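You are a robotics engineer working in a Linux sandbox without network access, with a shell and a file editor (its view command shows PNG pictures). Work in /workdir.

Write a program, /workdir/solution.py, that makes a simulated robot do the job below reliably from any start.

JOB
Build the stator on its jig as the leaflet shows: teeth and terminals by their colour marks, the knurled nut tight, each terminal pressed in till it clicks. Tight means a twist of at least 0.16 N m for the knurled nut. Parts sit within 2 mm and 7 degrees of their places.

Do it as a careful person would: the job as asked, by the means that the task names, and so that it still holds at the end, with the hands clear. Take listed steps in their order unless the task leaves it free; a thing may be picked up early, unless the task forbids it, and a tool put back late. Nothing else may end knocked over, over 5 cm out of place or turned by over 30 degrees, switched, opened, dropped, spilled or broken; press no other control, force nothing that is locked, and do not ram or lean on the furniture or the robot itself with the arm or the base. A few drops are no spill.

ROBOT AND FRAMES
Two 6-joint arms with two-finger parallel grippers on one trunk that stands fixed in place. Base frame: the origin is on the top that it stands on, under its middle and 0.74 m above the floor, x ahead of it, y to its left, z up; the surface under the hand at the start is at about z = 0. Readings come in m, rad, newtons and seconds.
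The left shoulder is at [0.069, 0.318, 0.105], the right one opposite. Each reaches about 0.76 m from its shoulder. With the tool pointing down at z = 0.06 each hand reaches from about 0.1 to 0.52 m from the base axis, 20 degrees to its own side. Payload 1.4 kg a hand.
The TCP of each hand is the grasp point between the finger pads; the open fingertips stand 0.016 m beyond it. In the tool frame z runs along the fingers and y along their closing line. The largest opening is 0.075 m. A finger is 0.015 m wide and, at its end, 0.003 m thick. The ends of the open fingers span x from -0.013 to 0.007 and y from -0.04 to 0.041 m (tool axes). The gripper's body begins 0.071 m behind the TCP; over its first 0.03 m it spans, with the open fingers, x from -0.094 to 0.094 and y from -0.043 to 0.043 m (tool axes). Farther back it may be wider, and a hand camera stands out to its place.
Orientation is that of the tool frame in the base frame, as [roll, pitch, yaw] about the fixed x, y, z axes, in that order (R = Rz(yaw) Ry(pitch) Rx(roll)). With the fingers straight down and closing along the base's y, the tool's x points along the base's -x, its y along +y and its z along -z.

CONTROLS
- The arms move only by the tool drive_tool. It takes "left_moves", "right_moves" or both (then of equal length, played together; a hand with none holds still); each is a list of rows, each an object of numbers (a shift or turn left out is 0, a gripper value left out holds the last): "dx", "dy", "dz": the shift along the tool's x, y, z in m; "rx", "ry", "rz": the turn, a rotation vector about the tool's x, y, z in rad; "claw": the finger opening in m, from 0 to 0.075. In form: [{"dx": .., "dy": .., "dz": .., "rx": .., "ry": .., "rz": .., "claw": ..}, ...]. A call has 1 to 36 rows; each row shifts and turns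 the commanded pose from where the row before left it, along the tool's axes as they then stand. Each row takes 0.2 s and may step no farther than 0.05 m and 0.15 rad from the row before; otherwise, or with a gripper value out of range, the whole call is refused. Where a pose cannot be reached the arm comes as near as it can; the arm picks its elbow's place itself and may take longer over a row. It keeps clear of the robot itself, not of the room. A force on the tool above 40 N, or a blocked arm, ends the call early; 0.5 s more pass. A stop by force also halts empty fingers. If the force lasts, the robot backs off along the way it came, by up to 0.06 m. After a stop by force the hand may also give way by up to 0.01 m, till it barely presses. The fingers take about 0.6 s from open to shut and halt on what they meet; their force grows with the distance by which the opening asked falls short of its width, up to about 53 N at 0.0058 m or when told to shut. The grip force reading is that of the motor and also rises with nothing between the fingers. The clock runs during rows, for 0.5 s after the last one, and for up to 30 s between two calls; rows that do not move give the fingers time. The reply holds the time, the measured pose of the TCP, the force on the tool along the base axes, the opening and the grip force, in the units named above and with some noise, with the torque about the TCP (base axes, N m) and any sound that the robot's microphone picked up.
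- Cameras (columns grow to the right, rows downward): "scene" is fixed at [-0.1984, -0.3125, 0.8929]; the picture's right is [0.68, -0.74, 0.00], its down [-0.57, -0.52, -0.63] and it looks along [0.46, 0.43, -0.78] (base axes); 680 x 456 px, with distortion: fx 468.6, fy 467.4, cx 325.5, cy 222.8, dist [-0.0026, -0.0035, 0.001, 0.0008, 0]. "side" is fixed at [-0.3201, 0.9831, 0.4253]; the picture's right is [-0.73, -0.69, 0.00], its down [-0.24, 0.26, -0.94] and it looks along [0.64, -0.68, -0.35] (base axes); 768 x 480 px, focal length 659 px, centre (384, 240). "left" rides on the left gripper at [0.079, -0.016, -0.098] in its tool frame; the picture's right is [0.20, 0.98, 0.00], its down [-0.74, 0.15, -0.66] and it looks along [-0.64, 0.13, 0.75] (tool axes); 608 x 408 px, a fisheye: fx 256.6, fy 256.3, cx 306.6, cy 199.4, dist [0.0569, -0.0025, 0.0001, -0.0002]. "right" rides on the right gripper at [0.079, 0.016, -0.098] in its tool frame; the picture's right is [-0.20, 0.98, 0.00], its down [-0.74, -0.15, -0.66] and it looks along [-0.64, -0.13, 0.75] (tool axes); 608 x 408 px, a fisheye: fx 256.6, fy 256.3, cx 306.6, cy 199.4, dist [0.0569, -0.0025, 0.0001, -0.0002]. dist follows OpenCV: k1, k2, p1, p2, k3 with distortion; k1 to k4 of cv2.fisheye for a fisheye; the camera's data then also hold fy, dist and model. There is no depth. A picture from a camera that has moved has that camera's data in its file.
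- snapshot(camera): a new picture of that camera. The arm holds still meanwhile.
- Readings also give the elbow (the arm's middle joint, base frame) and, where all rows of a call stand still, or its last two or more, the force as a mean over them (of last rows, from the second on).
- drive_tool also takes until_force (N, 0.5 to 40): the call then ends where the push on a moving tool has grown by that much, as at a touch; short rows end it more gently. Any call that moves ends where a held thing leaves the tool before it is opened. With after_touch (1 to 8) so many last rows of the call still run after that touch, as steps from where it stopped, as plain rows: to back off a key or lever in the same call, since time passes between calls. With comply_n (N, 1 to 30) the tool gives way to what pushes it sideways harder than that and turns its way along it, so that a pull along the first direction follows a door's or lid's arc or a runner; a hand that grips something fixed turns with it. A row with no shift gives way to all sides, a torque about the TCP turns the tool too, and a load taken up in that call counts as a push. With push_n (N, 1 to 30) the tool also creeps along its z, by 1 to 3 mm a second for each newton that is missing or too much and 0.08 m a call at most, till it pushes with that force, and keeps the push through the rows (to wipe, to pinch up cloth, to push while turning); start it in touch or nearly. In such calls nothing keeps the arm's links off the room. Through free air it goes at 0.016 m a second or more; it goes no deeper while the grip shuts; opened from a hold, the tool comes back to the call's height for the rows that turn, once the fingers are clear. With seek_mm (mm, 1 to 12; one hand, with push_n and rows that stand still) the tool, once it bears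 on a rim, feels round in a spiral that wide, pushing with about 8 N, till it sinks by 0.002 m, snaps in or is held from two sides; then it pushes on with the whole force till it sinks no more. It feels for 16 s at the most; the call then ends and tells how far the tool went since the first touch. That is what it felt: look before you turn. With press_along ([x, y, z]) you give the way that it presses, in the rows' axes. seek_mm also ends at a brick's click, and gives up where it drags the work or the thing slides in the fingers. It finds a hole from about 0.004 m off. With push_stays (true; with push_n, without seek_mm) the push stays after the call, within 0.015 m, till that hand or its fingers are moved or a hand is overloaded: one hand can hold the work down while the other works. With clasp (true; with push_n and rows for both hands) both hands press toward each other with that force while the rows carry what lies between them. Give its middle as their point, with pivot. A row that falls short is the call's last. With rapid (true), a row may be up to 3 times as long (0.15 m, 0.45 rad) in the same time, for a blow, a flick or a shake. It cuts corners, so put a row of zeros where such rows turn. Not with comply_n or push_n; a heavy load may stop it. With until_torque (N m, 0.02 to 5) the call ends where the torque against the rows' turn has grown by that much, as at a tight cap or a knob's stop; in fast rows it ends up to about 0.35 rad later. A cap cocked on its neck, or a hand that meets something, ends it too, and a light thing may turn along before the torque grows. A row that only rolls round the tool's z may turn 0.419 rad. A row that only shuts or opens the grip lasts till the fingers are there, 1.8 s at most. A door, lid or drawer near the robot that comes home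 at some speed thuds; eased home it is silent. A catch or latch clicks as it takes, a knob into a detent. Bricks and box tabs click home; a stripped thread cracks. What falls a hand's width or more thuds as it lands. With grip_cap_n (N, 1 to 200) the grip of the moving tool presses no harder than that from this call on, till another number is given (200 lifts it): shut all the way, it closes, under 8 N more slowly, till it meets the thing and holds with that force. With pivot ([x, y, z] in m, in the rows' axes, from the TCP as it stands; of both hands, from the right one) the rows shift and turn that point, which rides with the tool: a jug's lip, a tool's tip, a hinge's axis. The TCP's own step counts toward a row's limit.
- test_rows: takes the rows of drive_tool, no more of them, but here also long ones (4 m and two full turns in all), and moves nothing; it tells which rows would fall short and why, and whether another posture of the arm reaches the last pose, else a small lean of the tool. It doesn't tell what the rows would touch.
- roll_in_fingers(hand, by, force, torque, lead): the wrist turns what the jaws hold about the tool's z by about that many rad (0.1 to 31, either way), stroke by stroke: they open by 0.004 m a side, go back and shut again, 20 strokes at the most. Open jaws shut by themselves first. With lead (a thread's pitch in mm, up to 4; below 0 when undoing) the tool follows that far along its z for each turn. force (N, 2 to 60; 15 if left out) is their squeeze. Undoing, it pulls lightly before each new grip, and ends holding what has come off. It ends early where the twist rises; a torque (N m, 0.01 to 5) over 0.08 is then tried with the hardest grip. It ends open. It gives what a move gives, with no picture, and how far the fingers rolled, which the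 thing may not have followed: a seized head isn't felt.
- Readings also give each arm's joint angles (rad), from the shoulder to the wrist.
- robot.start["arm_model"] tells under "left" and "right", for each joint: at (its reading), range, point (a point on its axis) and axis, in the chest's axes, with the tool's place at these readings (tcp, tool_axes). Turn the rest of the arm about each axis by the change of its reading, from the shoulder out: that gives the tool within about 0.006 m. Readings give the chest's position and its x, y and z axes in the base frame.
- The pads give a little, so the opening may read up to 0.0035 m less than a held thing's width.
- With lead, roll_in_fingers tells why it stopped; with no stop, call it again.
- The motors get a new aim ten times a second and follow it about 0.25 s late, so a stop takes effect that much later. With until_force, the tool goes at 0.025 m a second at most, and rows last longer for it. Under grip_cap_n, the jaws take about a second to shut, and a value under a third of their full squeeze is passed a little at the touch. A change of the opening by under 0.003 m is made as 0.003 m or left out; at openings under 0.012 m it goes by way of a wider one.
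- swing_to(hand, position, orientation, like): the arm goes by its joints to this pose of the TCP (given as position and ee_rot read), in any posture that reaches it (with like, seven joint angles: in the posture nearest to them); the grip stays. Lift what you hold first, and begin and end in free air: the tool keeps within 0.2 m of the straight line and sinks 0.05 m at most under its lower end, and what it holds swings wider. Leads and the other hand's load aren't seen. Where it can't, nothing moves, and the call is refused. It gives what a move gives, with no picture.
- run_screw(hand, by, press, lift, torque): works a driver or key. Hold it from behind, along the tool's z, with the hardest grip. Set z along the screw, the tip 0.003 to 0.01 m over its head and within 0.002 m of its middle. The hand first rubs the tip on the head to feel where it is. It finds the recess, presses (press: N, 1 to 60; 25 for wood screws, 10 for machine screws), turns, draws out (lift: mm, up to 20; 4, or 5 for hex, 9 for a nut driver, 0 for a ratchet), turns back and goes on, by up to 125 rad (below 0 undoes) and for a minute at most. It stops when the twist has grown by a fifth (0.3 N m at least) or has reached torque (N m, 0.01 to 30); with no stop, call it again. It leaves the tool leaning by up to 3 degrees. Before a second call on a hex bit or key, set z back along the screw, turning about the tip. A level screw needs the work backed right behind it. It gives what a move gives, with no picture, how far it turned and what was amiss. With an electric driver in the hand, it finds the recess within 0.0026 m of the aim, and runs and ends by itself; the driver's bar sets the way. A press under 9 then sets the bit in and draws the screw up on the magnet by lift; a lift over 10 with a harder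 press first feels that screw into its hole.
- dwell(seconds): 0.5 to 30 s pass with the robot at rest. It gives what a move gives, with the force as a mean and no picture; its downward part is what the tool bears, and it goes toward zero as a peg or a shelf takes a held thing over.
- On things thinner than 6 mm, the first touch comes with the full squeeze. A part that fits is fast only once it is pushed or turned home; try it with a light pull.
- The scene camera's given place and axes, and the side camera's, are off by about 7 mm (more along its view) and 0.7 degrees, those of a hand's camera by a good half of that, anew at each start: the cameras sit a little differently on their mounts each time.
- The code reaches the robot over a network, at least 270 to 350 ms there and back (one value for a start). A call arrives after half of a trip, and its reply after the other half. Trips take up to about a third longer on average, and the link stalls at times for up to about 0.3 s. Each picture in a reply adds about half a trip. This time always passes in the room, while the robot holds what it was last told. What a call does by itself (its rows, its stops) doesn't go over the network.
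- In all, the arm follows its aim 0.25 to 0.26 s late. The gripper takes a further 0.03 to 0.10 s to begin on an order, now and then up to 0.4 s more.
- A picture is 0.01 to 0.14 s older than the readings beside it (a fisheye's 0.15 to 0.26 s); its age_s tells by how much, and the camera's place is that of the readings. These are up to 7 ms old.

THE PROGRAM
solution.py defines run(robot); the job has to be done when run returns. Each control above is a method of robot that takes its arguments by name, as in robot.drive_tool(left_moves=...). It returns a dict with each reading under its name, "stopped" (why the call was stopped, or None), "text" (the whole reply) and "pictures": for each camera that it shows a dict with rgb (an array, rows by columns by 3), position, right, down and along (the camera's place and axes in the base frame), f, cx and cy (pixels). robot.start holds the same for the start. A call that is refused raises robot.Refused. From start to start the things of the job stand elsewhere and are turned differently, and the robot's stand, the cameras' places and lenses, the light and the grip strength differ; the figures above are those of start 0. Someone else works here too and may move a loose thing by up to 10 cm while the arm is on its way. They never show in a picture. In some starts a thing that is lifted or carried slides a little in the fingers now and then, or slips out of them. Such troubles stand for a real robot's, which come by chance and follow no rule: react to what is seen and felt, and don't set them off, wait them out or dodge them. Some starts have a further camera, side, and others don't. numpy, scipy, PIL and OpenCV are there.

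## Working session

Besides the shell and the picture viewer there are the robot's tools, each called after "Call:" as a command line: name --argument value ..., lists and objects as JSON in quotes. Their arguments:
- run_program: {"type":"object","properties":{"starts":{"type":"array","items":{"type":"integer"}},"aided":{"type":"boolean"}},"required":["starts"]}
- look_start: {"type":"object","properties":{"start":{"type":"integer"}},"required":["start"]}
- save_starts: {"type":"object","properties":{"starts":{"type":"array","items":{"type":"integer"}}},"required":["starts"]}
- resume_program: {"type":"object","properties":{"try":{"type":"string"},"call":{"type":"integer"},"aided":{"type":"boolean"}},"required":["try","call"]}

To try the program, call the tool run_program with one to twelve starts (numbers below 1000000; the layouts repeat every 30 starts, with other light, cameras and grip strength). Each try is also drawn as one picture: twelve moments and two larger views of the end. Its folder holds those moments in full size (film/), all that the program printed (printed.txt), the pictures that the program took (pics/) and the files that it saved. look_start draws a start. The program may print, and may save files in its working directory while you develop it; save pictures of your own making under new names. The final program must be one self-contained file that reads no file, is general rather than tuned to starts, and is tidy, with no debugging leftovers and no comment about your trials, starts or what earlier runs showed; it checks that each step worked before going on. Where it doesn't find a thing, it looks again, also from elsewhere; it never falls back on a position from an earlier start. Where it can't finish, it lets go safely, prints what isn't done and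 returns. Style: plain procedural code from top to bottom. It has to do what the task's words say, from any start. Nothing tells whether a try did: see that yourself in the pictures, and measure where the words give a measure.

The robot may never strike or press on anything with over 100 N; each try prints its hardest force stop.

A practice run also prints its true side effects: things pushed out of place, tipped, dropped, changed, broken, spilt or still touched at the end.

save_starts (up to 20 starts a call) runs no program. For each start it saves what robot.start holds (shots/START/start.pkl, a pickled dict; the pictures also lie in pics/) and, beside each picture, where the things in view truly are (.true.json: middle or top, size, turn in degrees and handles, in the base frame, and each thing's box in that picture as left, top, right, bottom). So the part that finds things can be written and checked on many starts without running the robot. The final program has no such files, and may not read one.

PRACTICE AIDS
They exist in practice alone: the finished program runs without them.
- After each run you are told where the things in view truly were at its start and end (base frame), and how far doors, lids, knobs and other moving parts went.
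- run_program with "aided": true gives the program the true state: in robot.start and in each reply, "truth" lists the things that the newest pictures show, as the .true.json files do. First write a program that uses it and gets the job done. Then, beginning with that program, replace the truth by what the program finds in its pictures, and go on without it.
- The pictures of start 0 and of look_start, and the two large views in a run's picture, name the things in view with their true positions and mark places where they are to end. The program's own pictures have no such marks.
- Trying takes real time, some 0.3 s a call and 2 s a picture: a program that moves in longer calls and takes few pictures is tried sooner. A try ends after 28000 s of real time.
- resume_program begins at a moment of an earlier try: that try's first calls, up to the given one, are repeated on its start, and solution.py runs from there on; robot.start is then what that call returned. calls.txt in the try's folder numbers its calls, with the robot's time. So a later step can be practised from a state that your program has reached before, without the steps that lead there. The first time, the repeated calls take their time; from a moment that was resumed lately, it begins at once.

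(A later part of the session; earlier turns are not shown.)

```bash
cd /workdir; cat src/a_geometry.py src/b_models.py
```

```text
import cv2
import numpy as np
from scipy.linalg import block_diag
from scipy.optimize import least_squares
from scipy.spatial import ConvexHull
from scipy.spatial.transform import Rotation

inv, norm = np.linalg.inv, np.linalg.norm
MM = 0.001


# ---------------------------------------------------------------- poses (4 x 4, may be stacked)

def turn(axis, angle):
    c, s = np.cos(angle), np.sin(angle)
    T = np.zeros(np.shape(angle) + (4, 4)) + np.eye(4)
    i, j = (axis + 1) % 3, (axis + 2) % 3
    T[..., i, i], T[..., i, j], T[..., j, i], T[..., j, j] = c, -s, s, c
    return T


def rx(angle):
    return turn(0, angle)


def ry(angle):
    return turn(1, angle)


def rz(angle):
    return turn(2, angle)


def shift(x=0.0, y=0.0, z=0.0):
    p = np.stack(np.broadcast_arrays(x, y, z), -1)
    T = np.zeros(p.shape[:-1] + (4, 4)) + np.eye(4)
    T[..., :3, 3] = p
    return T


def twist(v):
    """The pose for a shift and a rotation vector."""
    T = shift(*v[:3])
    T[..., :3, :3] = Rotation.from_rotvec(np.array(v[3:6]).T).as_matrix()
    return T


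def untwist(T):
    return np.concatenate([T[..., :3, 3], Rotation.from_matrix(T[..., :3, :3]).as_rotvec()], -1)


def apply(T, points):
    return points @ np.swapaxes(T[..., :3, :3], -1, -2) + (T[..., None, :3, 3] if T.ndim > 2 else T[:3, 3])


def unit(v):
    return v / (norm(v, axis=-1, keepdims=True) + 1e-12)


def grid(*axes):
    return np.stack(np.meshgrid(*axes, indexing='ij'), -1).reshape(-1, len(axes))


def compose(A, B):
    """Every pose of A times every pose of B."""
    return (A.reshape(-1, 1, 4, 4) @ B.reshape(1, -1, 4, 4)).reshape(-1, 4, 4)


def around(count):
    return np.arange(count) * 2 * np.pi / count


DOWN = ry(np.pi)


# ---------------------------------------------------------------- the arms

SIDE = {'left': 1.0, 'right': -1.0}
LOW = np.array([-2.583, -1.536, 0.035, -1.536, 0.035, -2.059])
HIGH = np.array([3.019, 2.059, 3.054, 1.536, 3.107, 2.059])
WRIST_TO_TCP = shift(0.044, 0, 0.1662)


def foot(hand):
    return shift(0.06, 0.3 * SIDE[hand])


def links(hand, q):
    """The frames of shoulder, elbow, wrist pitch, wrist centre and tool."""
    s, q = SIDE[hand], np.moveaxis(q, -1, 0)
    shoulder = foot(hand) @ rz(-s * q[0]) @ shift(0.02, 0, 0.105) @ ry(q[1])
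    elbow = shoulder @ shift(z=0.264) @ ry(q[2] - np.pi / 2)
    pitch = elbow @ shift(0.245, 0, 0.06) @ ry(q[3] - np.pi / 2)
    wrist = pitch @ shift(z=-0.074) @ rx(s * (q[4] - np.pi / 2))
    return shoulder, elbow, pitch, wrist, wrist @ rz(s * q[5]) @ DOWN @ WRIST_TO_TCP


def forward(hand, q):
    return links(hand, q)[-1]


def inverse(hand, T):
    """The joint angles for a tool pose; NaN where it is too far."""
    s = SIDE[hand]
    wrist = inv(foot(hand) @ shift(z=0.105)) @ T @ inv(WRIST_TO_TCP)
    x, y, z = np.moveaxis(wrist[..., :3, 3], -1, 0)
    heading = np.arctan2(y, x)
    M = rz(-heading) @ wrist @ DOWN
    pitch = np.arctan2(M[..., 0, 2], M[..., 2, 2])
    r, z = np.hypot(x, y) - 0.02 + 0.074 * np.sin(pitch), z + 0.074 * np.cos(pitch)
    a, b, d = 0.264, np.hypot(0.245, 0.06), np.hypot(r, z)
    with np.errstate(invalid='ignore'):
        q2 = np.arctan2(r, z) - np.arccos((a * a + d * d - b * b) / (2 * a * d))
        q3 = np.arccos((d * d - a * a - b * b) / (2 * a * b)) + np.arctan2(0.06, 0.245)
    q5 = np.pi / 2 - s * np.arcsin(np.clip(M[..., 1, 2], -1, 1))
    q6 = s * np.arctan2(M[..., 1, 0], M[..., 1, 1])
    return np.stack([-s * heading, q2, q3, pitch + np.pi - q2 - q3, q5, q6], -1)


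def slack(q):
    """How far the nearest joint is from its limit; below 0 out of reach."""
    return np.nan_to_num(np.minimum(q - LOW, HIGH - q).min(-1), nan=-1.0)


# ---------------------------------------------------------------- shapes of the things (in mm)

RED, YELLOW, BLUE, COPPER, BRASS, GREEN, STEEL, DARK, METAL, PAPER, BACKGROUND = range(11)
COLOUR_NAMES = ('red', 'yellow', 'blue')
TINT = np.array([[170, 42, 38], [195, 155, 35], [38, 78, 165], [115, 58, 28], [135, 95, 35],
                 [30, 100, 52], [90, 90, 90], [42, 42, 42], [125, 125, 125], [220, 220, 220], [140, 140, 140]], float)


def box(x0, x1, half_y, z0, z1):
    return grid([x0, x1], [-half_y, half_y], [z0, z1])


def lathe(profile, x=0.0, y=0.0, sides=40):
    """The corners of a round body from (radius, height) pairs."""
    return np.array([[x + r * np.cos(a), y + r * np.sin(a), z] for r, z in profile for a in around(sides) + np.pi / sides])


def rod(radius, z0, z1, x=0.0, y=0.0, sides=32):
    return lathe([(radius, z0), (radius, z1)], x, y, sides)


def ring(profile, sides):
    corners = lathe(profile, sides=sides).reshape(len(profile), sides, 3)
    return [np.r_[corners[:, i - 1], corners[:, i]] for i in range(sides)]


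def shape(solids, step=1.5 * MM):
    """Convex solids (corners, material) as planes, with sample points on their edges and faces."""
    planes, edges, owner, skin = [], [], [], []
    rng = np.random.default_rng(0)
    for index, (corners, material) in enumerate(solids):
        hull = ConvexHull(np.array(corners, float) * MM)
        normals = hull.equations[:, :3]
        planes.append(np.unique(hull.equations.round(6), axis=0))
        for k, simplex in enumerate(hull.simplices):
            for j, other in enumerate(hull.neighbors[k]):
                if other > k and normals[k] @ normals[other] < 0.99999:
                    a, b = hull.points[np.delete(simplex, j)]
                    count = max(1, int(norm(b - a) / step + 0.5))
                    edges += [(a + (b - a) * (i + 0.5) / count, (b - a) / count, normals[k], normals[other]) for i in range(count)]
                    owner += [index] * count
            a, b, c = hull.points[simplex]
            count = int(norm(np.cross(b - a, c - a)) / 2 / (2.5 * step) ** 2 + rng.random())
            skin += [(*(w @ hull.points[simplex]), *normals[k], material) for w in rng.dirichlet([1, 1, 1], count)]
    most = max(map(len, planes))
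    skin = np.array(skin)
    return dict(planes=np.array([np.resize(p, (most, 4)) for p in planes]), edges=np.array(edges), owner=np.array(owner),
                material=np.array([m for _, m in solids] + [BACKGROUND]), corners=[np.array(c, float) * MM for c, _ in solids],
                skin=skin[:, :3], normals=skin[:, 3:6], paint=skin[:, 6].astype(int), patch=(2.5 * step) ** 2)


def first_hit(model, eye, rays):
    """Which solid each ray meets first (-1: none), and after how many ray lengths."""
    planes = model['planes']
    slope = (rays @ planes[..., :3].reshape(-1, 3).T).reshape(len(rays), *planes.shape[:2])
    t = -(planes[..., 3] + planes[..., :3] @ eye) / np.where(np.abs(slope) < 1e-12, 1e-12, slope)
    enter, leave = np.where(slope < 0, t, 0).max(2), np.where(slope >= 0, t, np.inf).min(2)
    enter = np.where(enter < leave, enter, np.inf)
    return np.where(np.isfinite(enter.min(1)), enter.argmin(1), -1), enter.min(1)



SIGHT_LINES = unit(grid(*[np.arange(-2, 3)] * 3)[np.abs(grid(*[np.arange(-2, 3)] * 3)).max(1) == 2])


def part(solids, step=1.5 * MM, count=260):
    """A shape with a few points on its outside, and how much of each shows along every line of sight."""
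    model = shape(solids, step)
    planes, lifted = model['planes'], model['skin'] + 0.2 * MM * model['normals']
    bare = np.nonzero((np.einsum('spk,nk->nsp', planes[..., :3], lifted) + planes[..., 3]).max(2).min(1) > 0)[0]
    bare = np.random.default_rng(0).permutation(bare)
    share = np.minimum(1, count / 3 / np.bincount(model['paint'][bare]).clip(1))[model['paint'][bare]]
    chosen = np.random.default_rng(1).random(len(bare)) < share
    bare, area = bare[chosen], model['patch'] / share[chosen]
    dots, normals = model['skin'][bare], model['normals'][bare]
    shows = []
    for line in SIGHT_LINES:
        alike = [model['material'][first_hit(model, line, dots + 1.2 * MM * aside - line)[0]] == model['paint'][bare]
                 for aside in np.linalg.svd(line[None])[2][[1, 2, 1, 2]] * [[1], [1], [-1], [-1]]]
        shows.append(area * np.maximum(normals @ line, 0) * (first_hit(model, line, dots - line)[1] > 0.9995) * np.mean(alike, 0) ** 3)
    corners = np.concatenate(model['corners'])
    extremes = corners[np.unique((corners @ SIGHT_LINES.T).argmax(0))]
    return dict(model, dots=dots, paint=model['paint'][bare], shows=np.array(shows, np.float32), hull=extremes,
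                outer=np.r_[extremes, dots[::2]], middle=(corners.min(0) + corners.max(0)) / 2)


def tooth(colour):
    """A wound tooth, its foot at the origin and its back toward x."""
    back = [(np.sqrt(51.74 ** 2 - y * y) - 39, y, z) for y in np.linspace(-12.75, 12.75, 7) for z in (8.6, 48.2)]
    coil = [(x, side * (1.7 + 4 * np.cos(a)), z + up * 4 * np.sin(a))
            for x in (-4.4, 4.45) for side in (1, -1) for z, up in ((52, 1), (5.3, -1)) for a in (0, 0.5, 1, 1.57)]
    return part([(box(-8.7, -6.4, 7.3, 8.6, 48.2), STEEL), (np.r_[back, grid([6.45], [-11.6, 11.6], [8.6, 48.2])], STEEL),
                 (box(-6.4, -4.4, 7.1, 0, 60.5), colour), (box(4.45, 6.45, 7.2, 0, 60.5), colour),
                 (box(0.75, 4.45, 7.2, 58.7, 60.5), colour), (coil, COPPER)])


def sleeve():
    handles = [np.r_[box(58 * s, 84 * s, 7, 8, 28), box(58 * s, 84 * s, 5, 6, 30), box(58 * s, 86 * s, 5, 8, 28)] for s in (1, -1)]
    return part([(c, METAL) for c in ring([(52.7, 0), (59, 0), (59, 29), (58, 30), (52.7, 30)], 36)] + [(c, DARK) for c in handles], 3 * MM)


def mandrel():
    return part([(lathe([(29.3, 0), (29.3, 50.5), (28.3, 51.5)]), STEEL),
                 (lathe([(11.4, 51.5), (11.4, 63.5), (10.4, 64.5)], sides=24), METAL), (rod(3.5, 64.5, 82, sides=12), METAL)], 2 * MM)


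SOCKETS = {colour: rz(np.radians(angle)) @ shift(0.035) for colour, angle in ((RED, 180), (YELLOW, -60), (BLUE, 60))}


def board():
    sockets = [(rod(6.75, 2, 11.5, *T[:2, 3] / MM, 20), colour) for colour, T in SOCKETS.items()]
    return part([(rod(46.7, 0, 2, sides=48), GREEN), (rod(18.1, 2, 15.3), DARK)] + sockets)


def nut():
    return part([(lathe([(13.4, 4.5), (14.6, 5.7), (14.6, 19.2), (13.4, 20.4)], sides=32), BRASS), (rod(11.2, 0, 4.5), STEEL)])


def terminal(colour):
    """A terminal, the tip of its long pin at the origin."""
    return part([(lathe([(6, 7), (6, 25.5), (5, 26.5)], sides=20), colour),
                 (lathe([(1.8, 0), (2.5, 0.8), (2.5, 7)], sides=12), BRASS), (rod(2, 26.5, 30, sides=12), BRASS)], 0.8 * MM)
```

```bash
cd /workdir; cat src/c_vision.py src/d_calibration.py
```

```text
# ---------------------------------------------------------------- pictures

LENS = {}
ERROR = {hand: np.zeros(17) for hand in SIDE}    # joint offsets, camera mount, shift and lean of the arm's foot
WHITE = {hand: np.ones(3, np.float32) for hand in SIDE}


def project(X):
    r = np.hypot(X[..., 0], X[..., 1]) + 1e-12
    angle = np.arctan2(r, X[..., 2])
    k, a2 = LENS['dist'], angle * angle
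    scale = angle * (1 + a2 * (k[0] + a2 * (k[1] + a2 * (k[2] + a2 * k[3])))) / r
    return np.stack([LENS['f'] * X[..., 0] * scale + LENS['cx'], LENS['fy'] * X[..., 1] * scale + LENS['cy']], -1)


def unproject(uv):
    x, y = (uv[..., 0] - LENS['cx']) / LENS['f'], (uv[..., 1] - LENS['cy']) / LENS['fy']
    k, bent = LENS['dist'], np.hypot(x, y) + 1e-12
    angle = bent
    for _ in range(8):
        a2 = angle * angle
        angle = bent / (1 + a2 * (k[0] + a2 * (k[1] + a2 * (k[2] + a2 * k[3]))))
    return np.stack([x / bent * np.sin(angle), y / bent * np.sin(angle), np.cos(angle)], -1)


def mount(hand, error=None):
    """The hand camera in the tool frame."""
    s = SIDE[hand]
    T = shift(0.0787, -0.0162 * s, -0.0979)
    axes = np.array([[0.2027 * s, 0.9792, 0], [-0.739, 0.153 * s, -0.656], [-0.6425, 0.133 * s, 0.7545]])
    T[:3, :3] = Rotation.from_matrix(axes.T).as_matrix()
    return T @ twist((ERROR[hand] if error is None else error)[6:12])


def foot_error(hand, error):
    return foot(hand) @ twist([*error[12:17], 0]) @ inv(foot(hand))


def tool_pose(hand, q, error=None):
    """Where the tool truly is at these joint readings."""
    error = ERROR[hand] if error is None else error
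    return foot_error(hand, error) @ forward(hand, q + error[:6])


def joints_for(hand, T):
    """The joint readings at which the tool truly has this pose."""
    return inverse(hand, inv(foot_error(hand, ERROR[hand])) @ T) - ERROR[hand][:6]


def pixels(view, points):
    return project(apply(inv(view['camera']), points))


def sample(image, uv, how=cv2.INTER_LINEAR):
    flat = np.resize(uv.reshape(-1, 2).astype(np.float32), (uv.size // 2048 + 1, 1024, 2))
    values = cv2.remap(image, flat, None, how, borderMode=cv2.BORDER_CONSTANT)
    return values.reshape(-1, *image.shape[2:])[:uv.size // 2].reshape(uv.shape[:-1] + image.shape[2:])


# ---------------------------------------------------------------- fitting a shape to the edges in pictures

def edge_channels():
    """For each pair of materials, the colour direction in which their border shows; zero where only brightness tells."""
    chroma = TINT - TINT.mean(1, keepdims=True)
    W = chroma[:, None] - chroma[None]
    off_copper = unit(np.cross([1, 1, 1], TINT[COPPER]))
    for a in (RED, YELLOW):
        for b in (COPPER, BRASS):
            W[a, b] = off_copper * np.sign(off_copper @ W[a, b])
            W[b, a] = -W[a, b]
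    W[YELLOW, BRASS], W[BRASS, YELLOW] = TINT[YELLOW] - TINT[BRASS], TINT[BRASS] - TINT[YELLOW]
    W[DARK, METAL], W[DARK, BACKGROUND], W[METAL, DARK] = -1, -1, 1
    return unit(W)


CHANNEL = edge_channels()
PIXEL_STEP = 0.25


def outline(model, eye):
    """The visible borders of a shape: points, outward directions, lengths and the materials on both sides."""
    points, along, left, right = model['edges'].transpose(1, 0, 2)
    rays = points - eye
    rim = ((rays * left).sum(1) < 0) != ((rays * right).sum(1) < 0)
    points, along, rays = points[rim], along[rim], rays[rim]
    out = np.cross(along, unit(rays))
    length = norm(out, axis=1)
    out = unit(out) * np.sign((out * (left + right)[rim]).sum(1))[:, None]
    nudge = out * norm(rays, axis=1)[:, None]
    inside, outside = first_hit(model, eye, rays - 0.0002 * nudge)[0], first_hit(model, eye, rays + 0.0016 * nudge)[0]
    inner, outer = model['material'][inside], model['material'][outside]
    keep = (inside == model['owner'][rim]) & (inner != outer)
    return points[keep], out[keep], length[keep], inner[keep], outer[keep]


def edge_profiles(model, pose, view, spread, pivot, others, slip=0.0):
    """Edge strength across each visible border, and how the border moves with a change of pose about the pivot."""
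    to_camera = inv(view['camera']) @ pose
    points, out, length, inner, outer = outline(model, inv(to_camera)[:3, 3])
    X = apply(to_camera, points)
    uv = project(X)
    seen = sample(view['open'], uv) > 0.99
    for other, place in others:
        T = inv(place) @ view['camera']
        seen[seen] = first_hit(other, T[:3, 3], (X[seen] + 0.5 * MM * out[seen] @ to_camera[:3, :3].T) @ T[:3, :3].T)[1] > 0.995
    if seen.sum() < 8:
        return None
    X, uv, out, length = X[seen], uv[seen], out[seen] @ to_camera[:3, :3].T, length[seen]
    across = unit(project(X + 1e-4 * out) - uv)
    pull = np.stack([((project(X + 1e-5 * e) - uv) * across).sum(1) / 1e-5 for e in np.eye(3)], 1)
    frame = inv(view['camera']) @ pivot
    pull, arm = pull @ frame[:3, :3], (X - frame[:3, 3]) @ frame[:3, :3]
    J = np.c_[pull, np.cross(arm, pull)]
    reach = np.ceil(np.clip(2.5 * norm(J * spread, axis=1).max(), 3, 40))
    offsets = np.arange(-reach - 1, reach + 1.01, PIXEL_STEP)
    colour = sample(view['image'], (uv + slip)[:, None] + offsets[:, None] * across[:, None], cv2.INTER_CUBIC)
    change, channel = colour[:, :-8] - colour[:, 8:], CHANNEL[inner[seen], outer[seen]]
    strength = np.where(channel.any(1)[:, None], np.maximum(np.einsum('nsk,nk->ns', change, channel), 0), np.abs(change.mean(2)))
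    weight = np.minimum(length * LENS['f'] / norm(X, axis=1), 4.0)
    return dict(J=J, strength=strength, offsets=offsets[4:-4], weight=weight, uv=uv, across=across)


def edge_score(p, moves, blur, most):
    """The edge strength under the borders, for each of several moves of them (in pixels, across each border)."""
    every = slice(None, None, 1 + len(p['J']) // most)
    soft = cv2.GaussianBlur(np.tanh(p['strength'][every] / 25).astype(np.float32), (25, 1), blur / PIXEL_STEP)
    index = np.clip((moves[0] @ moves[1][every].T - p['offsets'][0]) / PIXEL_STEP + 0.5, 0, soft.shape[1] - 1)
    return soft[np.arange(len(soft)), index.astype(int)] @ p['weight'][every] * every.step


def coarse_step(profiles, spread, room):
    """The change of pose that lays the borders on the strongest edges, by a narrowing random search."""
    rng = np.random.default_rng(0)
    best, size = np.zeros((1, 6)), 1.2
    for blur in (1.5, 1.0, 0.6, 0.4):
        tries = np.r_[best, best[rng.integers(len(best), size=500)] + size * rng.standard_normal((500, 6))]
        score = -0.004 * ((tries + room) ** 2).sum(1) * sum(p['weight'].sum() for p in profiles)
        score += sum(edge_score(p, (tries * spread, p['J']), blur, 500 // len(profiles)) for p in profiles)
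        best, size = tries[np.argsort(-score)[:12]], size * 0.4
    return best[0] * spread


def best_slip(p):
    """The small shift in the picture that makes up for that camera's own error."""
    tries = grid(*[np.arange(-2.5, 2.6, 0.5)] * 2)
    return tries[(edge_score(p, (tries, p['across']), 0.6, 200) - 0.004 * p['weight'].sum() * (tries ** 2).sum(1)).argmax()]


def nearest_edges(p, width):
    """For each border point, the offset of the best edge near it and the trust in that edge."""
    strength, rows = p['strength'], np.arange(len(p['J']))
    peak = (strength[:, 1:-1] >= strength[:, :-2]) & (strength[:, 1:-1] > strength[:, 2:])
    i = (strength[:, 1:-1] * peak * np.exp(-0.5 * (p['offsets'][1:-1] / width) ** 2)).argmax(1) + 1
    a, b, c = strength[rows, i - 1], strength[rows, i], strength[rows, i + 1]
    offset = p['offsets'][i] + PIXEL_STEP * np.clip(0.5 * (a - c) / np.minimum(a - 2 * b + c, -1e-6), -1, 1)
    return offset, np.clip((b * peak[rows, i - 1] - 4) / 16, 0, 1) / (1 + (offset / (0.6 * width)) ** 2)


def fit(model, pose, views, spread, pivot=None, others=(), search=2):
    """Fit a pose to the pictures. spread: how unsure it is along and about the pivot's axes.
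    Gives the pose and the share of its borders that lie on an edge."""
    pivot = shift(*apply(pose, model['skin']).mean(0)) if pivot is None else pivot
    spread, total, slips = np.array(spread, float) + 1e-7, np.zeros(6), np.zeros((len(views), 2))
    stiffness = 1e9 if len(views) == 1 else 2.0
    for stage in ['search'] * search + ['slip'] * (len(views) > 1) + [1.2, 0.8]:
        place = pivot @ twist(total) @ inv(pivot) @ pose
        unsure = spread * (0.4 if total.any() else 1.0) * (stage == 'search')
        profiles = [edge_profiles(model, place, v, unsure, pivot @ shift(*total[:3]), others, slip) for v, slip in zip(views, slips)]
        profiles, seen = [p for p in profiles if p], [i for i, p in enumerate(profiles) if p]
        if not profiles:
            return pose, 0.0
        if stage == 'search':
            total = total + coarse_step(profiles, unsure, total / spread)
        elif stage == 'slip':
            slips[seen] = [best_slip(p) for p in profiles]
        else:
            found = [nearest_edges(p, stage) for p in profiles]
            firm, now = np.r_[1 / spread ** 2, np.full(2 * len(seen), stiffness)], np.r_[total, slips[seen].ravel()]
            A = np.c_[np.concatenate([p['J'] for p in profiles]), block_diag(*[p['across'] for p in profiles])]
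            offset, trust, weight = np.concatenate([(*f, p['weight']) for f, p in zip(found, profiles)], axis=1)
            step = np.zeros(len(now))
            for _ in range(3):
                w = trust * weight / (1 + ((offset - A @ step) / stage) ** 2)
                step = np.linalg.solve(A.T @ (A * w[:, None]) + np.diag(firm), A.T @ (w * offset) - firm * now)
            total, slips[seen] = (now + step)[:6], (now + step)[6:].reshape(-1, 2)
    return pivot @ twist(total) @ inv(pivot) @ pose, trust @ weight / weight.sum()


# ---------------------------------------------------------------- the jig, and the arms' errors measured on it

JIG_TOP = 0.024
POCKET_ANGLES = np.radians(15 + 30 * np.arange(12))
MARK_COLOURS = np.array([YELLOW, BLUE, BLUE, RED, RED, YELLOW] * 2)
MARKS = 0.065 * np.c_[np.cos(POCKET_ANGLES), np.sin(POCKET_ANGLES), np.zeros(12)] + [0, 0, JIG_TOP + 0.4 * MM]
TIP = [(6.7, 0, 15.7), (6.7, 2.8, 15.7), (-4.1, 0, 15.7), (-4.1, 2.8, 15.7), (-31.4, 0, -14), (-31.4, 2.8, -14), (7, 0, -14), (7, 7.8, -14)]
ROOT = [(8, 0, -14), (8, 8, -14), (-32, 0, -14), (-32, 4, -14), (8, 0, -62), (8, 24, -48), (8, 24, -62), (-75, 0, -55), (-75, 20, -55)]


def fingers(opening, parts=(TIP, ROOT)):
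    return [(np.array(part) * [1, s, 1] + [0, s * opening / MM / 2, 0], DARK) for part in parts for s in (1, -1)]


def open_pixels(hand, opening):
    """1 where the camera looks past its own gripper."""
    mask = np.zeros((408, 608), np.uint8)
    cv2.circle(mask, (round(LENS['cx']), round(LENS['cy'])), 296, 1, -1)
    mask[:2], mask[:, :2], mask[:, -2:], mask[292:] = 0, 0, 0, 0
    for corners, _ in fingers(opening):
        points = np.concatenate([corners + (np.roll(corners, k, 0) - corners) * share for k in range(1, 5) for share in (0, 0.5)])
        cv2.fillConvexPoly(mask, cv2.convexHull(project(apply(inv(mount(hand)), points * MM)).round().astype(np.int32)), 0)
    return cv2.erode(mask, np.ones((5, 5), np.uint8)).astype(np.float32)


def develop(view):
    """Bring a picture up to date with the calibration: true camera pose, colour balance, mask."""
    view['tool'] = tool_pose(view['hand'], view['joints'])
    view['camera'] = view['tool'] @ mount(view['hand'])
    view['image'] = view['rgb'].astype(np.float32) * WHITE[view['hand']]
    view['open'] = open_pixels(view['hand'], view['opening'])
    view['free'] = view['open']
    view.pop('likeness', None)
    return view


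def make_view(hand, picture, opening):
    LENS.update({key: float(picture[key]) for key in ('f', 'fy', 'cx', 'cy')}, dist=[float(k) for k in picture['dist']])
    camera = shift(*picture['position'])
    camera[:3, :3] = Rotation.from_matrix(np.array([picture['right'], picture['down'], picture['along']]).T).as_matrix()
    joints = inverse(hand, camera @ inv(mount(hand, np.zeros(17))))
    return develop(dict(hand=hand, rgb=picture['rgb'], joints=joints, opening=opening))


def on_plane(view, uv, z):
    eye, rays = view['camera'][:3, 3], unproject(uv) @ view['camera'][:3, :3].T
    return eye + rays * ((z - eye[2]) / np.minimum(rays[..., 2], -1e-3))[..., None]


def colour_spots(image):
    """Small round spots of red, yellow or blue: colour, column, row."""
    r, g, b = np.moveaxis(image, -1, 0) / (image.max(-1) + 15)
    spots = []
    for colour, level in enumerate((r - np.maximum(g, b) - abs(g - b), np.minimum(r, g) - b - abs(r - g) / 2, (b - r) / 2)):
        _, labels, stats, _ = cv2.connectedComponentsWithStats((level > 0.14).astype(np.uint8))
        for label, (x, y, w, h, area) in enumerate(stats):
            if 6 < area < 700 and area > 0.5 * w * h and 1 < x < 606 - w and 1 < y < 406 - h:
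                rows, columns = np.mgrid[y - 2:y + h + 2, x - 2:x + w + 2]
                patch = level[rows, columns]
                weight = np.clip(1.6 * patch / np.percentile(patch[labels[rows, columns] == label], 80) - 0.3, 0, 1)
                spots.append((colour, np.average(columns, weights=weight), np.average(rows, weights=weight)))
    return np.array(spots).reshape(-1, 3)


def find_marks(view):
    """The jig's ring of colour marks in a picture: the jig's pose to the camera, which marks show, and where."""
    spots = colour_spots(view['image'])
    points = on_plane(view, spots[:, 1:], JIG_TOP)
    pairs = (spots[:, :1] == MARK_COLOURS) & (norm(points - view['camera'][:3, 3], axis=1) < 0.7)[:, None]
    if pairs.sum() < 8:
        return None
    guesses = []
    for heading in np.radians([0, -15, 15, -30, 30]):
        middles = (points[:, None] - apply(rz(heading), MARKS))[pairs]
        votes = np.exp(-((middles[:, None] - middles) ** 2).sum(-1) / 0.009 ** 2).sum(1)
        guesses += [(v - abs(heading), shift(*m) @ rz(heading)) for v, m in zip(votes, middles)]
    for _, guess in sorted(guesses, key=lambda g: -g[0])[:12:3]:
        jig = inv(view['camera']) @ guess
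        scale = LENS['f'] / norm(jig[:3, 3])
        for tolerance in (0.013 * scale, 0.007 * scale, 2.0, 0.7):
            gaps = norm(project(apply(jig, MARKS))[:, None] - spots[:, 1:], axis=2) + 1e3 * (MARK_COLOURS[:, None] != spots[:, 0])
            shown, uv = gaps.min(1) < tolerance, spots[gaps.argmin(1), 1:]
            if shown.sum() < (5 if tolerance > 2 else 8):
                break
            step = least_squares(lambda x: np.r_[(project(apply(jig @ twist(x), MARKS)) - uv)[shown].ravel(), x[3:] * tolerance],
                                 np.zeros(6), loss='soft_l1', f_scale=0.1 * tolerance)
            jig = jig @ twist(step.x)
        else:
            if (view['camera'] @ jig)[2, 2] > 0.98 and np.std(step.fun) < 0.16:
                return dict(jig=jig, shown=shown, uv=uv)
    return None


def measure_fingertips(hand, views):
    """Where the tool frame lies to the camera, from the outline of the open fingers."""
    camera = mount(hand, np.zeros(17))
    rows, columns = np.mgrid[:408, :608]
    tips = (unproject(np.dstack([columns, rows])) @ camera[:3, :3].T @ [0.090, 0, 0.072] > 0).astype(np.float32)
    backlit = np.sort([v['image'] for v in views], axis=0)[-2]
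    view = dict(camera=camera, image=backlit, open=tips)
    pose, support = fit(shape(fingers(views[0]['opening'], [TIP])), np.eye(4), [view], [0.003, 0.003, 0.006, 0.005, 0.005, 0.008], camera)
    return inv(camera) @ pose, support


def calibrate(views, tools):
    """Find both arms' errors and the jig's pose from the pictures of its marks."""
    seen = {hand: [v for v in views if v['hand'] == hand and v.get('marks')] for hand in SIDE}
    firmness = np.r_[[10, 15, 20, 6, 8, 8], [60] * 3, [50] * 3, [60] * 3, [30, 20]]
    pads = np.array([[0, 0.0375, 0.01], [0, -0.0375, 0.01]])

    def misfit(x):
        jig, parts = shift(x[0], x[1]) @ rz(x[2]), []
        for hand, error in zip(SIDE, x[3:].reshape(2, -1)):
            parts += [error * firmness, 3000 * (apply(inv(mount(hand, error)), pads) - apply(tools[hand], pads))]
            if seen[hand]:
                cameras = tool_pose(hand, np.array([v['joints'] for v in seen[hand]]), error) @ mount(hand, error)
                gaps = project(apply(inv(cameras) @ jig, MARKS)) - [v['marks']['uv'] for v in seen[hand]]
                parts.append(gaps[np.array([v['marks']['shown'] for v in seen[hand]])])
        return np.concatenate([p.ravel() for p in parts])

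    guesses = np.array([v['camera'] @ v['marks']['jig'] for hand in SIDE for v in seen[hand]])
    first = np.r_[np.median(guesses[:, :2, 3], axis=0), np.median(np.arctan2(guesses[:, 1, 0], guesses[:, 0, 0])), np.zeros(34)]
    result = least_squares(misfit, first, loss='soft_l1', max_nfev=25)
    ERROR.update(zip(SIDE, result.x[3:].reshape(2, -1)))
    return shift(*result.x[:2]) @ rz(result.x[2]), float(np.sqrt(np.mean(result.fun ** 2)))


def balance_colours(views, jig):
    """Scale each camera's colours so that the table comes out a neutral grey."""
    table = apply(jig, grid(np.linspace(-0.15, 0.18, 20), np.linspace(-0.5, 0.5, 50), [0.0]))
    for hand in SIDE:
        shades = []
        for view in views:
            if view['hand'] == hand:
                uv = pixels(view, table)
                shades.append(sample(view['rgb'], uv)[sample(view['open'], uv) > 0.99])
        WHITE[hand] = (140 / np.median(np.concatenate(shades), axis=0)).astype(np.float32)
```

```bash
cd /workdir; cat src/e_finding.py src/g_survey.py
```

```text
# ---------------------------------------------------------------- finding the things

def lying(roll, height, pitch=0.0, anchor=0.03):
    """A long part on its side, turned by roll about its length, with the point at anchor along it over the origin."""
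    return shift(z=height) @ ry(np.pi / 2 - pitch) @ rz(roll) @ shift(z=-anchor)


UPRIGHT = np.eye(4)[None]
TOOTH_SIDES = [(0.0, 0.0127), (np.pi, 0.0087), (1.84, 0.0094), (-1.84, 0.0094)]
FALLEN_TOOTH = np.array([lying(roll, height + abs(np.sin(pitch)) * (anchor if pitch > 0 else 0.06 - anchor), pitch, anchor)
                         for roll, height in TOOTH_SIDES for pitch in (0, 0.3, -0.3) for anchor in (0.005, 0.055)])

# how each kind may rest, its turns to try, what gives it away (a spot of its paint or round rims: height, radius), and the least proof
SIGNS = [
    dict(kind='tray', rests=UPRIGHT, turns=np.radians(np.arange(0, 180, 10)), spot=(0.012, 0.06), paint=DARK, unsure=0.006, proof=(0.5, 0.2), sure=0.9),
    dict(kind='holder', rests=UPRIGHT, turns=np.radians(np.arange(0, 180, 10)), spot=(0.015, 0.035), paint=PAPER, unsure=0.012, proof=(0.5, 0.2)),
    dict(kind='board', rests=UPRIGHT, turns=around(36), spot=(0.002, 0.065), paint=GREEN, unsure=0.006, proof=(0.5, 0.1)),
    dict(kind='sleeve', rests=UPRIGHT, turns=around(72)[:36], rims=[(0.03, 0.0527), (0.03, 0.059), (0, 0.059)], proof=(0.5, 0.1)),
    dict(kind='tooth', rests=UPRIGHT, turns=around(24), spot=(0.057, 0.007), guesses=5, proof=(0.55, 0.18)),
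    dict(kind='nut', rests=UPRIGHT, turns=np.zeros(1), spot=(0.018, 0.012), paint=BRASS, proof=(0.6, 0.2)),
    dict(kind='tooth', rests=FALLEN_TOOTH, turns=around(36), spot=(0.012, 0.007), guesses=8, proof=(0.55, 0.22)),
    dict(kind='terminal', rests=lying(0, 0.006, anchor=0.017)[None], turns=around(24), spot=(0.006, 0.007), proof=(0.6, 0.22)),
    dict(kind='tooth', rests=FALLEN_TOOTH, turns=around(36), spot=(0.03, 0.007), guesses=8, proof=(0.55, 0.22)),
    dict(kind='terminal', rests=lying(0, 0.006, anchor=0.017)[None], turns=around(24), spot=(0.023, 0.007), proof=(0.6, 0.22)),
    dict(kind='mandrel', rests=UPRIGHT, turns=np.zeros(1), rims=[(0.051, 0.029), (0, 0.029)], proof=(0.2, 0.15))]
TELLING = np.array([3, 3, 3, 1.5, 1.5, 1, 0.5, 1, 0.1, 1], np.float32)
FLAT = ('tray', 'holder')
CELL = 0.002
SURE = 0.62
TABLE = (0.34, 0.59)    # how far the table is searched, ahead of and beside the jig


def likeness(view):
    """For each material, how much each pixel looks like it (0 to 255)."""
    if 'likeness' not in view:
        image = cv2.GaussianBlur(view['image'], (0, 0), 0.7)
        chroma, level = (image @ np.array([1, np.exp(2j * np.pi / 3), np.exp(-2j * np.pi / 3)], np.complex64)), image.max(2)
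        vivid = np.clip((np.abs(chroma) / (level + 20) - 0.1) / 0.18, 0, 1)
        layers = [vivid * np.exp(-(np.angle(chroma * np.exp(-1j * np.radians(hue), dtype=np.complex64)) / np.radians(width)) ** 4)
                  for hue, width in ((0, 13), (47, 12), (220, 35), (20, 17), (36, 11), (140, 40))]
        layers += [(1 - vivid) * np.clip((level - edge) / span, 0, 1) for edge, span in ((135, -45), (100, -30), (60, 30), (170, 25))]
        view['likeness'] = (255 * np.array(layers)).astype(np.uint8)
    return view['likeness']


def agreement(model, poses, views, mask='open'):
    """For each pose, how well the colours in the pictures match the model's, and how many pixels of it show."""
    matched, shown = np.zeros((2, len(poses)))
    for view in views:
        T = (inv(view['camera']) @ poses).astype(np.float32)
        toward = -np.einsum('nji,nj->ni', T[:, :3, :3], apply(T, model['middle'][None])[:, 0])
        column, row = np.moveaxis(np.clip(project(apply(T, model['dots'].astype(np.float32))) + 0.5, 0, (607, 407)).astype(int), -1, 0)
        weight = model['shows'][(toward @ SIGHT_LINES.T).argmax(1)] * TELLING[model['paint']] * view[mask][row, column]
        weight *= LENS['f'] ** 2 / (toward ** 2).sum(1, keepdims=True)
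        matched += (weight * likeness(view)[model['paint'], row, column]).sum(1) / 255
        shown += weight.sum(1)
    return matched / (shown + 20), shown


def from_above(views, cells, z, layer):
    """The mean over the pictures of some layer, laid on a level plane; near pictures count most."""
    total, weights = 0, 2.0
    for view in views:
        points = np.dstack([cells, np.full(cells.shape[:2], z)]).astype(np.float32)
        if (z, cells.shape) not in view['planes']:
            view['planes'][z, cells.shape] = project(apply(inv(view['camera']).astype(np.float32), points)).astype(np.float32)
        uv = view['planes'][z, cells.shape]
        distance = ((points - view['camera'][:3, 3].astype(np.float32)) ** 2).sum(2)
        weight = cv2.erode(cv2.remap(view['free'], uv, None, cv2.INTER_NEAREST), None) * (distance < 0.3) / distance
        total, weights = total + weight * layer(view, uv), weights + weight
    return total / weights


def slopes(view, uv):
    """Edges as complex numbers that turn twice as fast as they do, so that light-to-dark counts like dark-to-light."""
    grey = cv2.remap(view['image'][..., 1].copy(), uv, None, cv2.INTER_LINEAR)
    slope = cv2.Sobel(grey, -1, 0, 1) + 1j * cv2.Sobel(grey, -1, 1, 0)
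    return slope ** 2 / (np.abs(slope) ** 2 + 30 ** 2)


def hints(sign, colour, views, cells):
    """Places where a thing of this kind may be, the likeliest first."""
    if 'rims' in sign:
        offsets = np.tensordot([1, 1j], np.mgrid[-32:33, -32:33], 1) * CELL
        cue = 0
        for z, radius in sign['rims']:
            rim = np.exp(-((np.abs(offsets) - radius) / (1.3 * CELL)) ** 2)
            rim, edges = rim * np.exp(2j * np.angle(offsets)) / rim.sum(), from_above(views, cells, z, slopes)
            cue = cue + cv2.filter2D(edges.real, -1, rim.real) + cv2.filter2D(edges.imag, -1, rim.imag)
    else:
        (z, radius), cells = sign['spot'], cells[::2, ::2]
        paint = sign.get('paint', colour)
        cue = from_above(views, cells, z, lambda view, uv: cv2.remap(likeness(view)[paint], uv, None, cv2.INTER_LINEAR) / np.float32(255))
        cue, wide = cv2.GaussianBlur(cue, (0, 0), radius / CELL / 4), int(2.2 * radius / CELL + 3)
        cue = cue - cv2.dilate(cv2.erode(cue, np.ones((wide, wide))), np.ones((wide + 8, wide + 8)))
    peaks = (cue >= cv2.dilate(cue, np.ones((5, 5)))) & (cue > 0.04)
    return cells[peaks][np.argsort(-cue[peaks])]


def best_views(views, point, count, mask='open'):
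    """The nearest pictures that show a point."""
    patch = point + grid([-0.012, 0.012], [-0.012, 0.012], [0.0])
    showing = [v for v in views if sample(v[mask], pixels(v, patch)).sum() > 2.5 and norm(v['camera'][:3, 3] - point) < 0.6]
    return sorted(showing, key=lambda v: norm(v['camera'][:3, 3] - point))[:count]


def middle(thing):
    return apply(thing['pose'], thing['model']['middle'])


def gain(model, poses, views):
    """How many pixels each pose explains, less those that speak against it."""
    share, shown = agreement(model, poses, views, 'free')
    return (share - 0.3) * (shown if model['hull'].max() < 0.065 and model['hull'][:, 2].max() > 0.025 else shown > 0)


def polish(model, pose, views, spread):
    """Improve a pose's gain by a narrowing random search."""
    rng, pivot = np.random.default_rng(0), shift(*apply(pose, model['middle']))
    best = np.zeros((1, 6))
    for size in (1.0, 0.7, 0.35):
        tries = np.r_[best, best[rng.integers(len(best), size=100)] + size * rng.standard_normal((100, 6)) * spread]
        poses = pivot @ twist(tries.T) @ inv(pivot) @ pose
        gains = gain(model, poses, views)
        best = tries[np.argsort(-gains)[:5]]
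    return poses[gains.argmax()]


def neighbours(thing, reach=0.14):
    return [(t['model'], t['pose']) for t in THINGS if t is not thing and t['pose'] is not None and norm(middle(t) - middle(thing)) < reach]


def is_upright(pose):
    return pose[2, 2] > 0.95


def rivals(thing, views, thorough):
    """Other poses in which a thing looks much the same: turned round, end for end, or on another of its sides."""
    model, pose = thing['model'], thing['pose']
    about = pose @ shift(*model['middle'] * [1, 1, 1.12 if thing['kind'] == 'terminal' else 1])
    if is_upright(pose):
        turned = about @ rz(around(36)) @ inv(about) @ pose
        shares = agreement(model, turned, views)[0]
        return unlike(turned, shares * (shares > shares[0] - 0.05) * np.r_[9, np.ones(35)], 2 if thing['kind'] in ('tooth', 'board') else 1, model)[1:]
    if thing['kind'] != 'tooth' or not thorough:
        return [about @ rx(np.pi) @ inv(about) @ pose]
    centre, heading, pitch = apply(pose, np.array([0, 0, 0.03])), np.arctan2(pose[1, 2], pose[0, 2]), np.arcsin(pose[2, 2])
    places = [(way, shift(*centre[:2]) @ rz(heading + (way < 0) * np.pi)) for way in (1, -1)]
    flat = [place @ lying(roll, ground(centre[:2]) + height) for _, place in places for roll, height in TOOTH_SIDES]
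    return flat + [place @ lying(roll, centre[2], way * pitch) for way, place in places for roll, _ in TOOTH_SIDES if abs(pitch) > 0.08]


def settle(thing, views, unsure=0.003, thorough=False):
    """Fit a resting thing, and its rivals, to the pictures. Gives the share of its borders and of its colours that match."""
    model, others = thing['model'], neighbours(thing)
    lean = 0.004 if is_upright(thing['pose']) else 0.06 if thing['kind'] == 'tooth' else 0.01
    spread = [unsure, unsure, 0.002 if thorough or lean > 0.05 else 0.0008, lean, lean, 0.1]
    fits = [fit(model, thing['pose'], views, spread, others=others)]
    fits += [fit(model, pose, views, spread, others=others) for pose in rivals(dict(thing, pose=fits[0][0]), views, thorough)]
    shares = agreement(model, np.array([pose for pose, _ in fits]), views, 'free')[0]
    if thorough and len(fits) > 2: dbg('rivals', np.round([f[1] for f in fits], 2), shares.round(2))
    (thing['pose'], support), share = max(zip(fits, shares), key=lambda f: f[0][1] + 0.4 * f[1])
    return support, share


def blot(views, model, pose):
    """Mark the pixels that a known thing covers."""
    for view in views:
        if np.linalg.solve(view['camera'], pose[:, 3])[2] > 0:
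            for corners in model['corners']:
                hull = cv2.convexHull(pixels(view, apply(pose, corners)).round().astype(np.int32))
                cv2.fillConvexPoly(view['free'], hull, 0)
                cv2.polylines(view['free'], [hull], True, 0, 2)


def find_things(views, centre, half):
    """Search a patch of the table, in these pictures, for every thing whose place isn't known."""
    axes = [np.arange(c - h, c + h, CELL) for c, h in zip(centre, half)]
    cells = grid(*axes).reshape(len(axes[0]), -1, 2)
    for view in views:
        view.update(free=view['open'].copy(), planes={})
    blot(views, MARK_SPOTS, JIG['pose'])
    for thing in THINGS:
        if thing['pose'] is not None and thing['kind'] not in FLAT:
            blot(views, thing['model'], thing['pose'])
    for sign in SIGNS:
        for colour in (None, RED, YELLOW, BLUE):
            missing = [t for t in THINGS if t['pose'] is None and (t['kind'], t['colour']) == (sign['kind'], colour)]
            if missing:
                match_hints(sign, missing, hints(sign, colour, views, cells), views)
    for view in views:
        view['planes'] = {}


def unlike(poses, scores, count, model):
    """The best few poses that differ clearly from one another."""
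    chosen, corners = [], apply(poses, model['hull'] - model['middle'])
    while len(chosen) < count and scores.max(initial=0) > 0:
        chosen.append(poses[scores.argmax()])
        scores = scores * (norm(corners - corners[scores.argmax()], axis=2).mean(1) > 0.009)
    return chosen


def has_room(model, pose):
    points = apply(pose, model['outer'])
    return min(gap_to(surroundings(), points[None])[0], points[:, 2].min()) > -0.004


def best_pose_at(sign, thing, place, views):
    """The likeliest pose of a thing at a hinted place and its merit, if the pictures bear it out."""
    model, near = thing['model'], best_views(views, place, 5, 'free')
    lean = 0.1 if len(sign['rests']) > 1 else 0.0
    spread = np.array([sign.get('unsure', 0.003)] * 2 + [lean / 50, lean, lean, 0.15])
    base = 0.0 if sign['kind'] in FLAT else ground(place[:2])
    poses = shift(*place[:2], base) @ compose(rz(sign['turns']), sign['rests'])
    if not lean:
        first = polish(model, poses[gain(model, poses, near[:4]).argmax()], near[:4], spread)
        poses = np.r_[poses, shift(*apply(first, model['middle'])[:2], base) @ rz(sign['turns']) @ shift(*-model['middle'][:2])]
    guesses = np.array([polish(model, pose, near[:4], spread)
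                        for pose in unlike(poses, gain(model, poses, near[:4]), sign.get('guesses', 1), model)]).reshape(-1, 4, 4)
    gains = gain(model, guesses, near) * (agreement(model, guesses, near, 'free')[0] > 0.9 * sign['proof'][0])
    best = (0.0, None)
    for pose in unlike(guesses, gains * (gains > 0.55 * gains.max(initial=0)), 4, model):
        guess = dict(thing, pose=pose)
        support, share = settle(guess, near, sign.get('unsure', 0.003))
        apart = has_room(model, guess['pose'])
        TRACE.append((thing['name'], middle(guess), share, support, apart, len(near), np.degrees(np.arctan2(*guess['pose'][[1, 0], 0]))))
        if share > sign['proof'][0] and support > sign['proof'][1] and apart and support + 0.4 * share > best[0]:
            best = (support + 0.4 * share, guess['pose'])
    return best


def ground(xy):
    """The height of the table, or of the flat thing on it, at a point."""
    flats = [JIG] + [t for t in THINGS if t['kind'] in FLAT and t['pose'] is not None]
    return max(0.0, *(1 - first_hit(t['model'], apply(inv(t['pose']), np.r_[xy, 1.0]), -t['pose'][2:3, :3])[1][0] for t in flats))


def match_hints(sign, missing, places, views):
    """Give the missing things of one kind their poses: the sure ones at once, the doubtful ones by merit."""
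    def accept(merit, pose):
        thing = missing.pop(0)
        thing.update(merit=merit, pose=pose)
        blot(views if thing['kind'] not in FLAT else [], thing['model'], pose)

    height, findings = (sign.get('rims') or [sign.get('spot')])[0][0], []
    places = [np.r_[xy, max(height, ground(xy) + 0.005)] for xy in places[:40]]
    for place in [p for p in places if gap_to(FIXTURES, p[None, None])[0] > 0][:3 * len(missing) + 5]:
        findings.append(best_pose_at(sign, missing[0], place, views))
        if findings[-1][0] > sign.get('sure', SURE):
            accept(*findings.pop())
        if not missing:
            return
    for merit, pose in sorted(findings, key=lambda finding: -finding[0]):
        if missing and merit and has_room(missing[0]['model'], pose):
            accept(merit, pose)


def find_leaflet(views, jig):
    """The leaflet stands behind the jig and leans back: its pose, from its white lower edge."""
    xs, ys = np.arange(0.38, 0.66, 0.003), jig[1, 3] + np.arange(-0.4, 0.4, 0.003)
    cells = grid(xs, ys).reshape(len(xs), -1, 2)
    for view in views:
        view.update(free=view['open'], planes={})
    white = from_above(views, cells, 0.004, lambda view, uv: cv2.remap(likeness(view)[PAPER], uv, None, cv2.INTER_LINEAR) / 255)
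    tries = grid(np.arange(0.42, 0.6, 0.003), jig[1, 3] + np.arange(-0.15, 0.15, 0.006), np.radians(np.arange(-16, 17, 2)))
    poses = shift(tries[:, 0], tries[:, 1]) @ rz(tries[:, 2])
    sheet = grid([0.004, 0.01], np.linspace(-0.205, 0.205, 30), [0.0])
    beside = np.r_[sheet * [-1, 1, 1], np.tile(grid([0.004, 0.01], [-0.225, -0.218, 0.218, 0.225], [0.0]), (2, 1))]
    inside, outside = (sample(white, ((apply(poses, p)[..., :2] - cells[0, 0]) / 0.003)[..., ::-1]).sum(1) for p in (sheet, beside))
    return poses[(inside - outside).argmax()] if (inside - outside).max() > 15 else None


def list_things():
    def add(kind, colour, model, count=1):
        name = kind if colour is None else f'{COLOUR_NAMES[colour]} {kind}'
        THINGS.extend(dict(name=name, kind=kind, colour=colour, model=model, pose=None, near=None, merit=0.0, fitted=False, failures=0, shunned=[]) for _ in range(count))

    for colour in (RED, YELLOW, BLUE):
        add('tooth', colour, tooth(colour), 4)
        add('terminal', colour, terminal(colour))
    for kind, model in (('sleeve', sleeve()), ('mandrel', mandrel()), ('board', board()), ('nut', nut())):
        add(kind, None, model)
    add('tray', None, part([(box(-54.5, 54.5, 68.6, 0, 12), DARK)], 3 * MM), 2)
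    add('holder', None, part([(box(-20, 20, 55, 0, 15), PAPER)], 2 * MM))


SPOTS = [(rod(4.5, 24, 24.4, x / MM, y / MM, 16), colour) for (x, y, _), colour in zip(MARKS, MARK_COLOURS)]
MARK_SPOTS = shape(SPOTS)
JIG = dict(model=shape([(box(-84, 84, 84, 0, 10), STEEL), (rod(72, 10, 24, sides=48), METAL)], 3 * MM), pose=None)
LEAFLET = dict(model=shape([([(x, y, z) for x, z in ((0, 0), (95, 305), (200, 0)) for y in (-216, 216)], PAPER)], 10 * MM), pose=None)
TRACE = []
# ---------------------------------------------------------------- the survey

SWEEP = [(1.1, 0.16, 0.16, 0.0), (0.3, 0.16, 0.16, 0.0), (-0.45, 0.16, 0.16, 0.0), (-1.2, 0.16, 0.16, 0.0),
         (-1.0, 0.3, 0.21, 0.3), (-0.35, 0.3, 0.21, 0.3), (0.3, 0.3, 0.21, 0.3), (0.95, 0.3, 0.21, 0.3)]


def calibration_postures(hand, jig, count):
    """Postures as unlike one another as can be, from which the hand's camera sees the jig."""
    facing = -SIDE[hand] * np.arctan2(*(inv(foot(hand)) @ jig)[[1, 0], 3])
    q = np.random.default_rng(0).uniform([facing - 0.8, -0.6, 0.5, -0.2, 0.8, -1.9], [facing + 0.8, 1.0, 2.3, 1.46, 2.35, 1.9], (30000, 6))
    tool = forward(hand, q)
    camera = tool @ mount(hand)
    distance = norm(camera[:, :3, 3] - jig[:3, 3], axis=1)
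    fair = (camera[:, 2, 3] > 0.5 * distance) & (tool[:, 2, 2] < -0.6) & (tool[:, 2, 3] < 0.3) & (tool[:, 1, 3] * SIDE[hand] > -0.08)
    q, camera, distance = q[fair], camera[fair], distance[fair]
    fair = sample(cv2.erode(open_pixels(hand, 0.075), np.ones((25, 25))), project(apply(inv(camera) @ jig, MARKS))).sum(1) > 10.5
    q, distance = q[fair], distance[fair]
    fair = clearance(hand, q, 0.075, FIXTURES, rough=True, floor=OVER_ALL - 0.02) > 0.02
    q = q[fair][np.argsort(distance[fair])[:120]]
    chosen = list(q[:1])
    while 0 < len(chosen) < count:
        chosen.append(q[norm((q[:, None] - chosen) * [1, 1, 1, 1, 1.3, 0.5], axis=2).min(1).argmax()])
    return sorted(chosen, key=lambda q: q[5])


def robot_fixtures():
    feet = [body([(rod(42, 0, 110, sides=16), DARK), (box(-45, 30, 102, 0, 8), DARK)], foot(hand)) for hand in SIDE]
    return [body([(rod(55, 0, 600, sides=16), DARK)], np.eye(4))] + feet


def survey(robot):
    """Look over the table with both hand cameras, find the jig and calibrate the arms on it."""
    FIXTURES[:] = robot_fixtures() + [body([(box(465, 700, 900, 0, 450), DARK)], np.eye(4))]
    for hand in SIDE:
        note(robot.start, hand, guided=True)
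    for hand in SIDE:
        glide(robot, hand, tool_pose(hand, posture(hand, -ARM[hand]['aim'][0], 0.24, 0.19, 0.2)), speed=0.15, opening=0.075)
    views = []
    park(robot, 'right')
    for hand in SIDE:
        for place in SWEEP:
            travel(robot, hand, posture(hand, *place))
            views.append(look(robot, hand))
    tools = {hand: measure_fingertips(hand, [v for v in views if v['hand'] == hand])[0] for hand in SIDE}
    for view in views:
        view['marks'] = find_marks(view)
    if not any(view['marks'] for view in views):
        return None, views
    jig, _ = calibrate(views, tools)
    for hand in SIDE:
        for goal in calibration_postures(hand, jig, 7):
            travel(robot, hand, goal)
            views.append(look(robot, hand))
            views[-1]['marks'] = find_marks(views[-1])
        park(robot, hand)
    jig, misfit = calibrate(views, tools)
    balance_colours([develop(view) for view in views], jig)
    print(f'jig at {jig[:2, 3].round(3)}, calibrated to {misfit:.2f} px')
    views = [develop(view) for view in views]
    JIG['pose'], LEAFLET['pose'] = jig, find_leaflet(views, jig)
    FIXTURES[:] = robot_fixtures() + [JIG, FIXTURES[-1] if LEAFLET['pose'] is None else LEAFLET]
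    list_things()
    find_things(views, jig[:2, 3], TABLE)
    CRUISE['height'] = OVER_TEETH
    return jig, views
```

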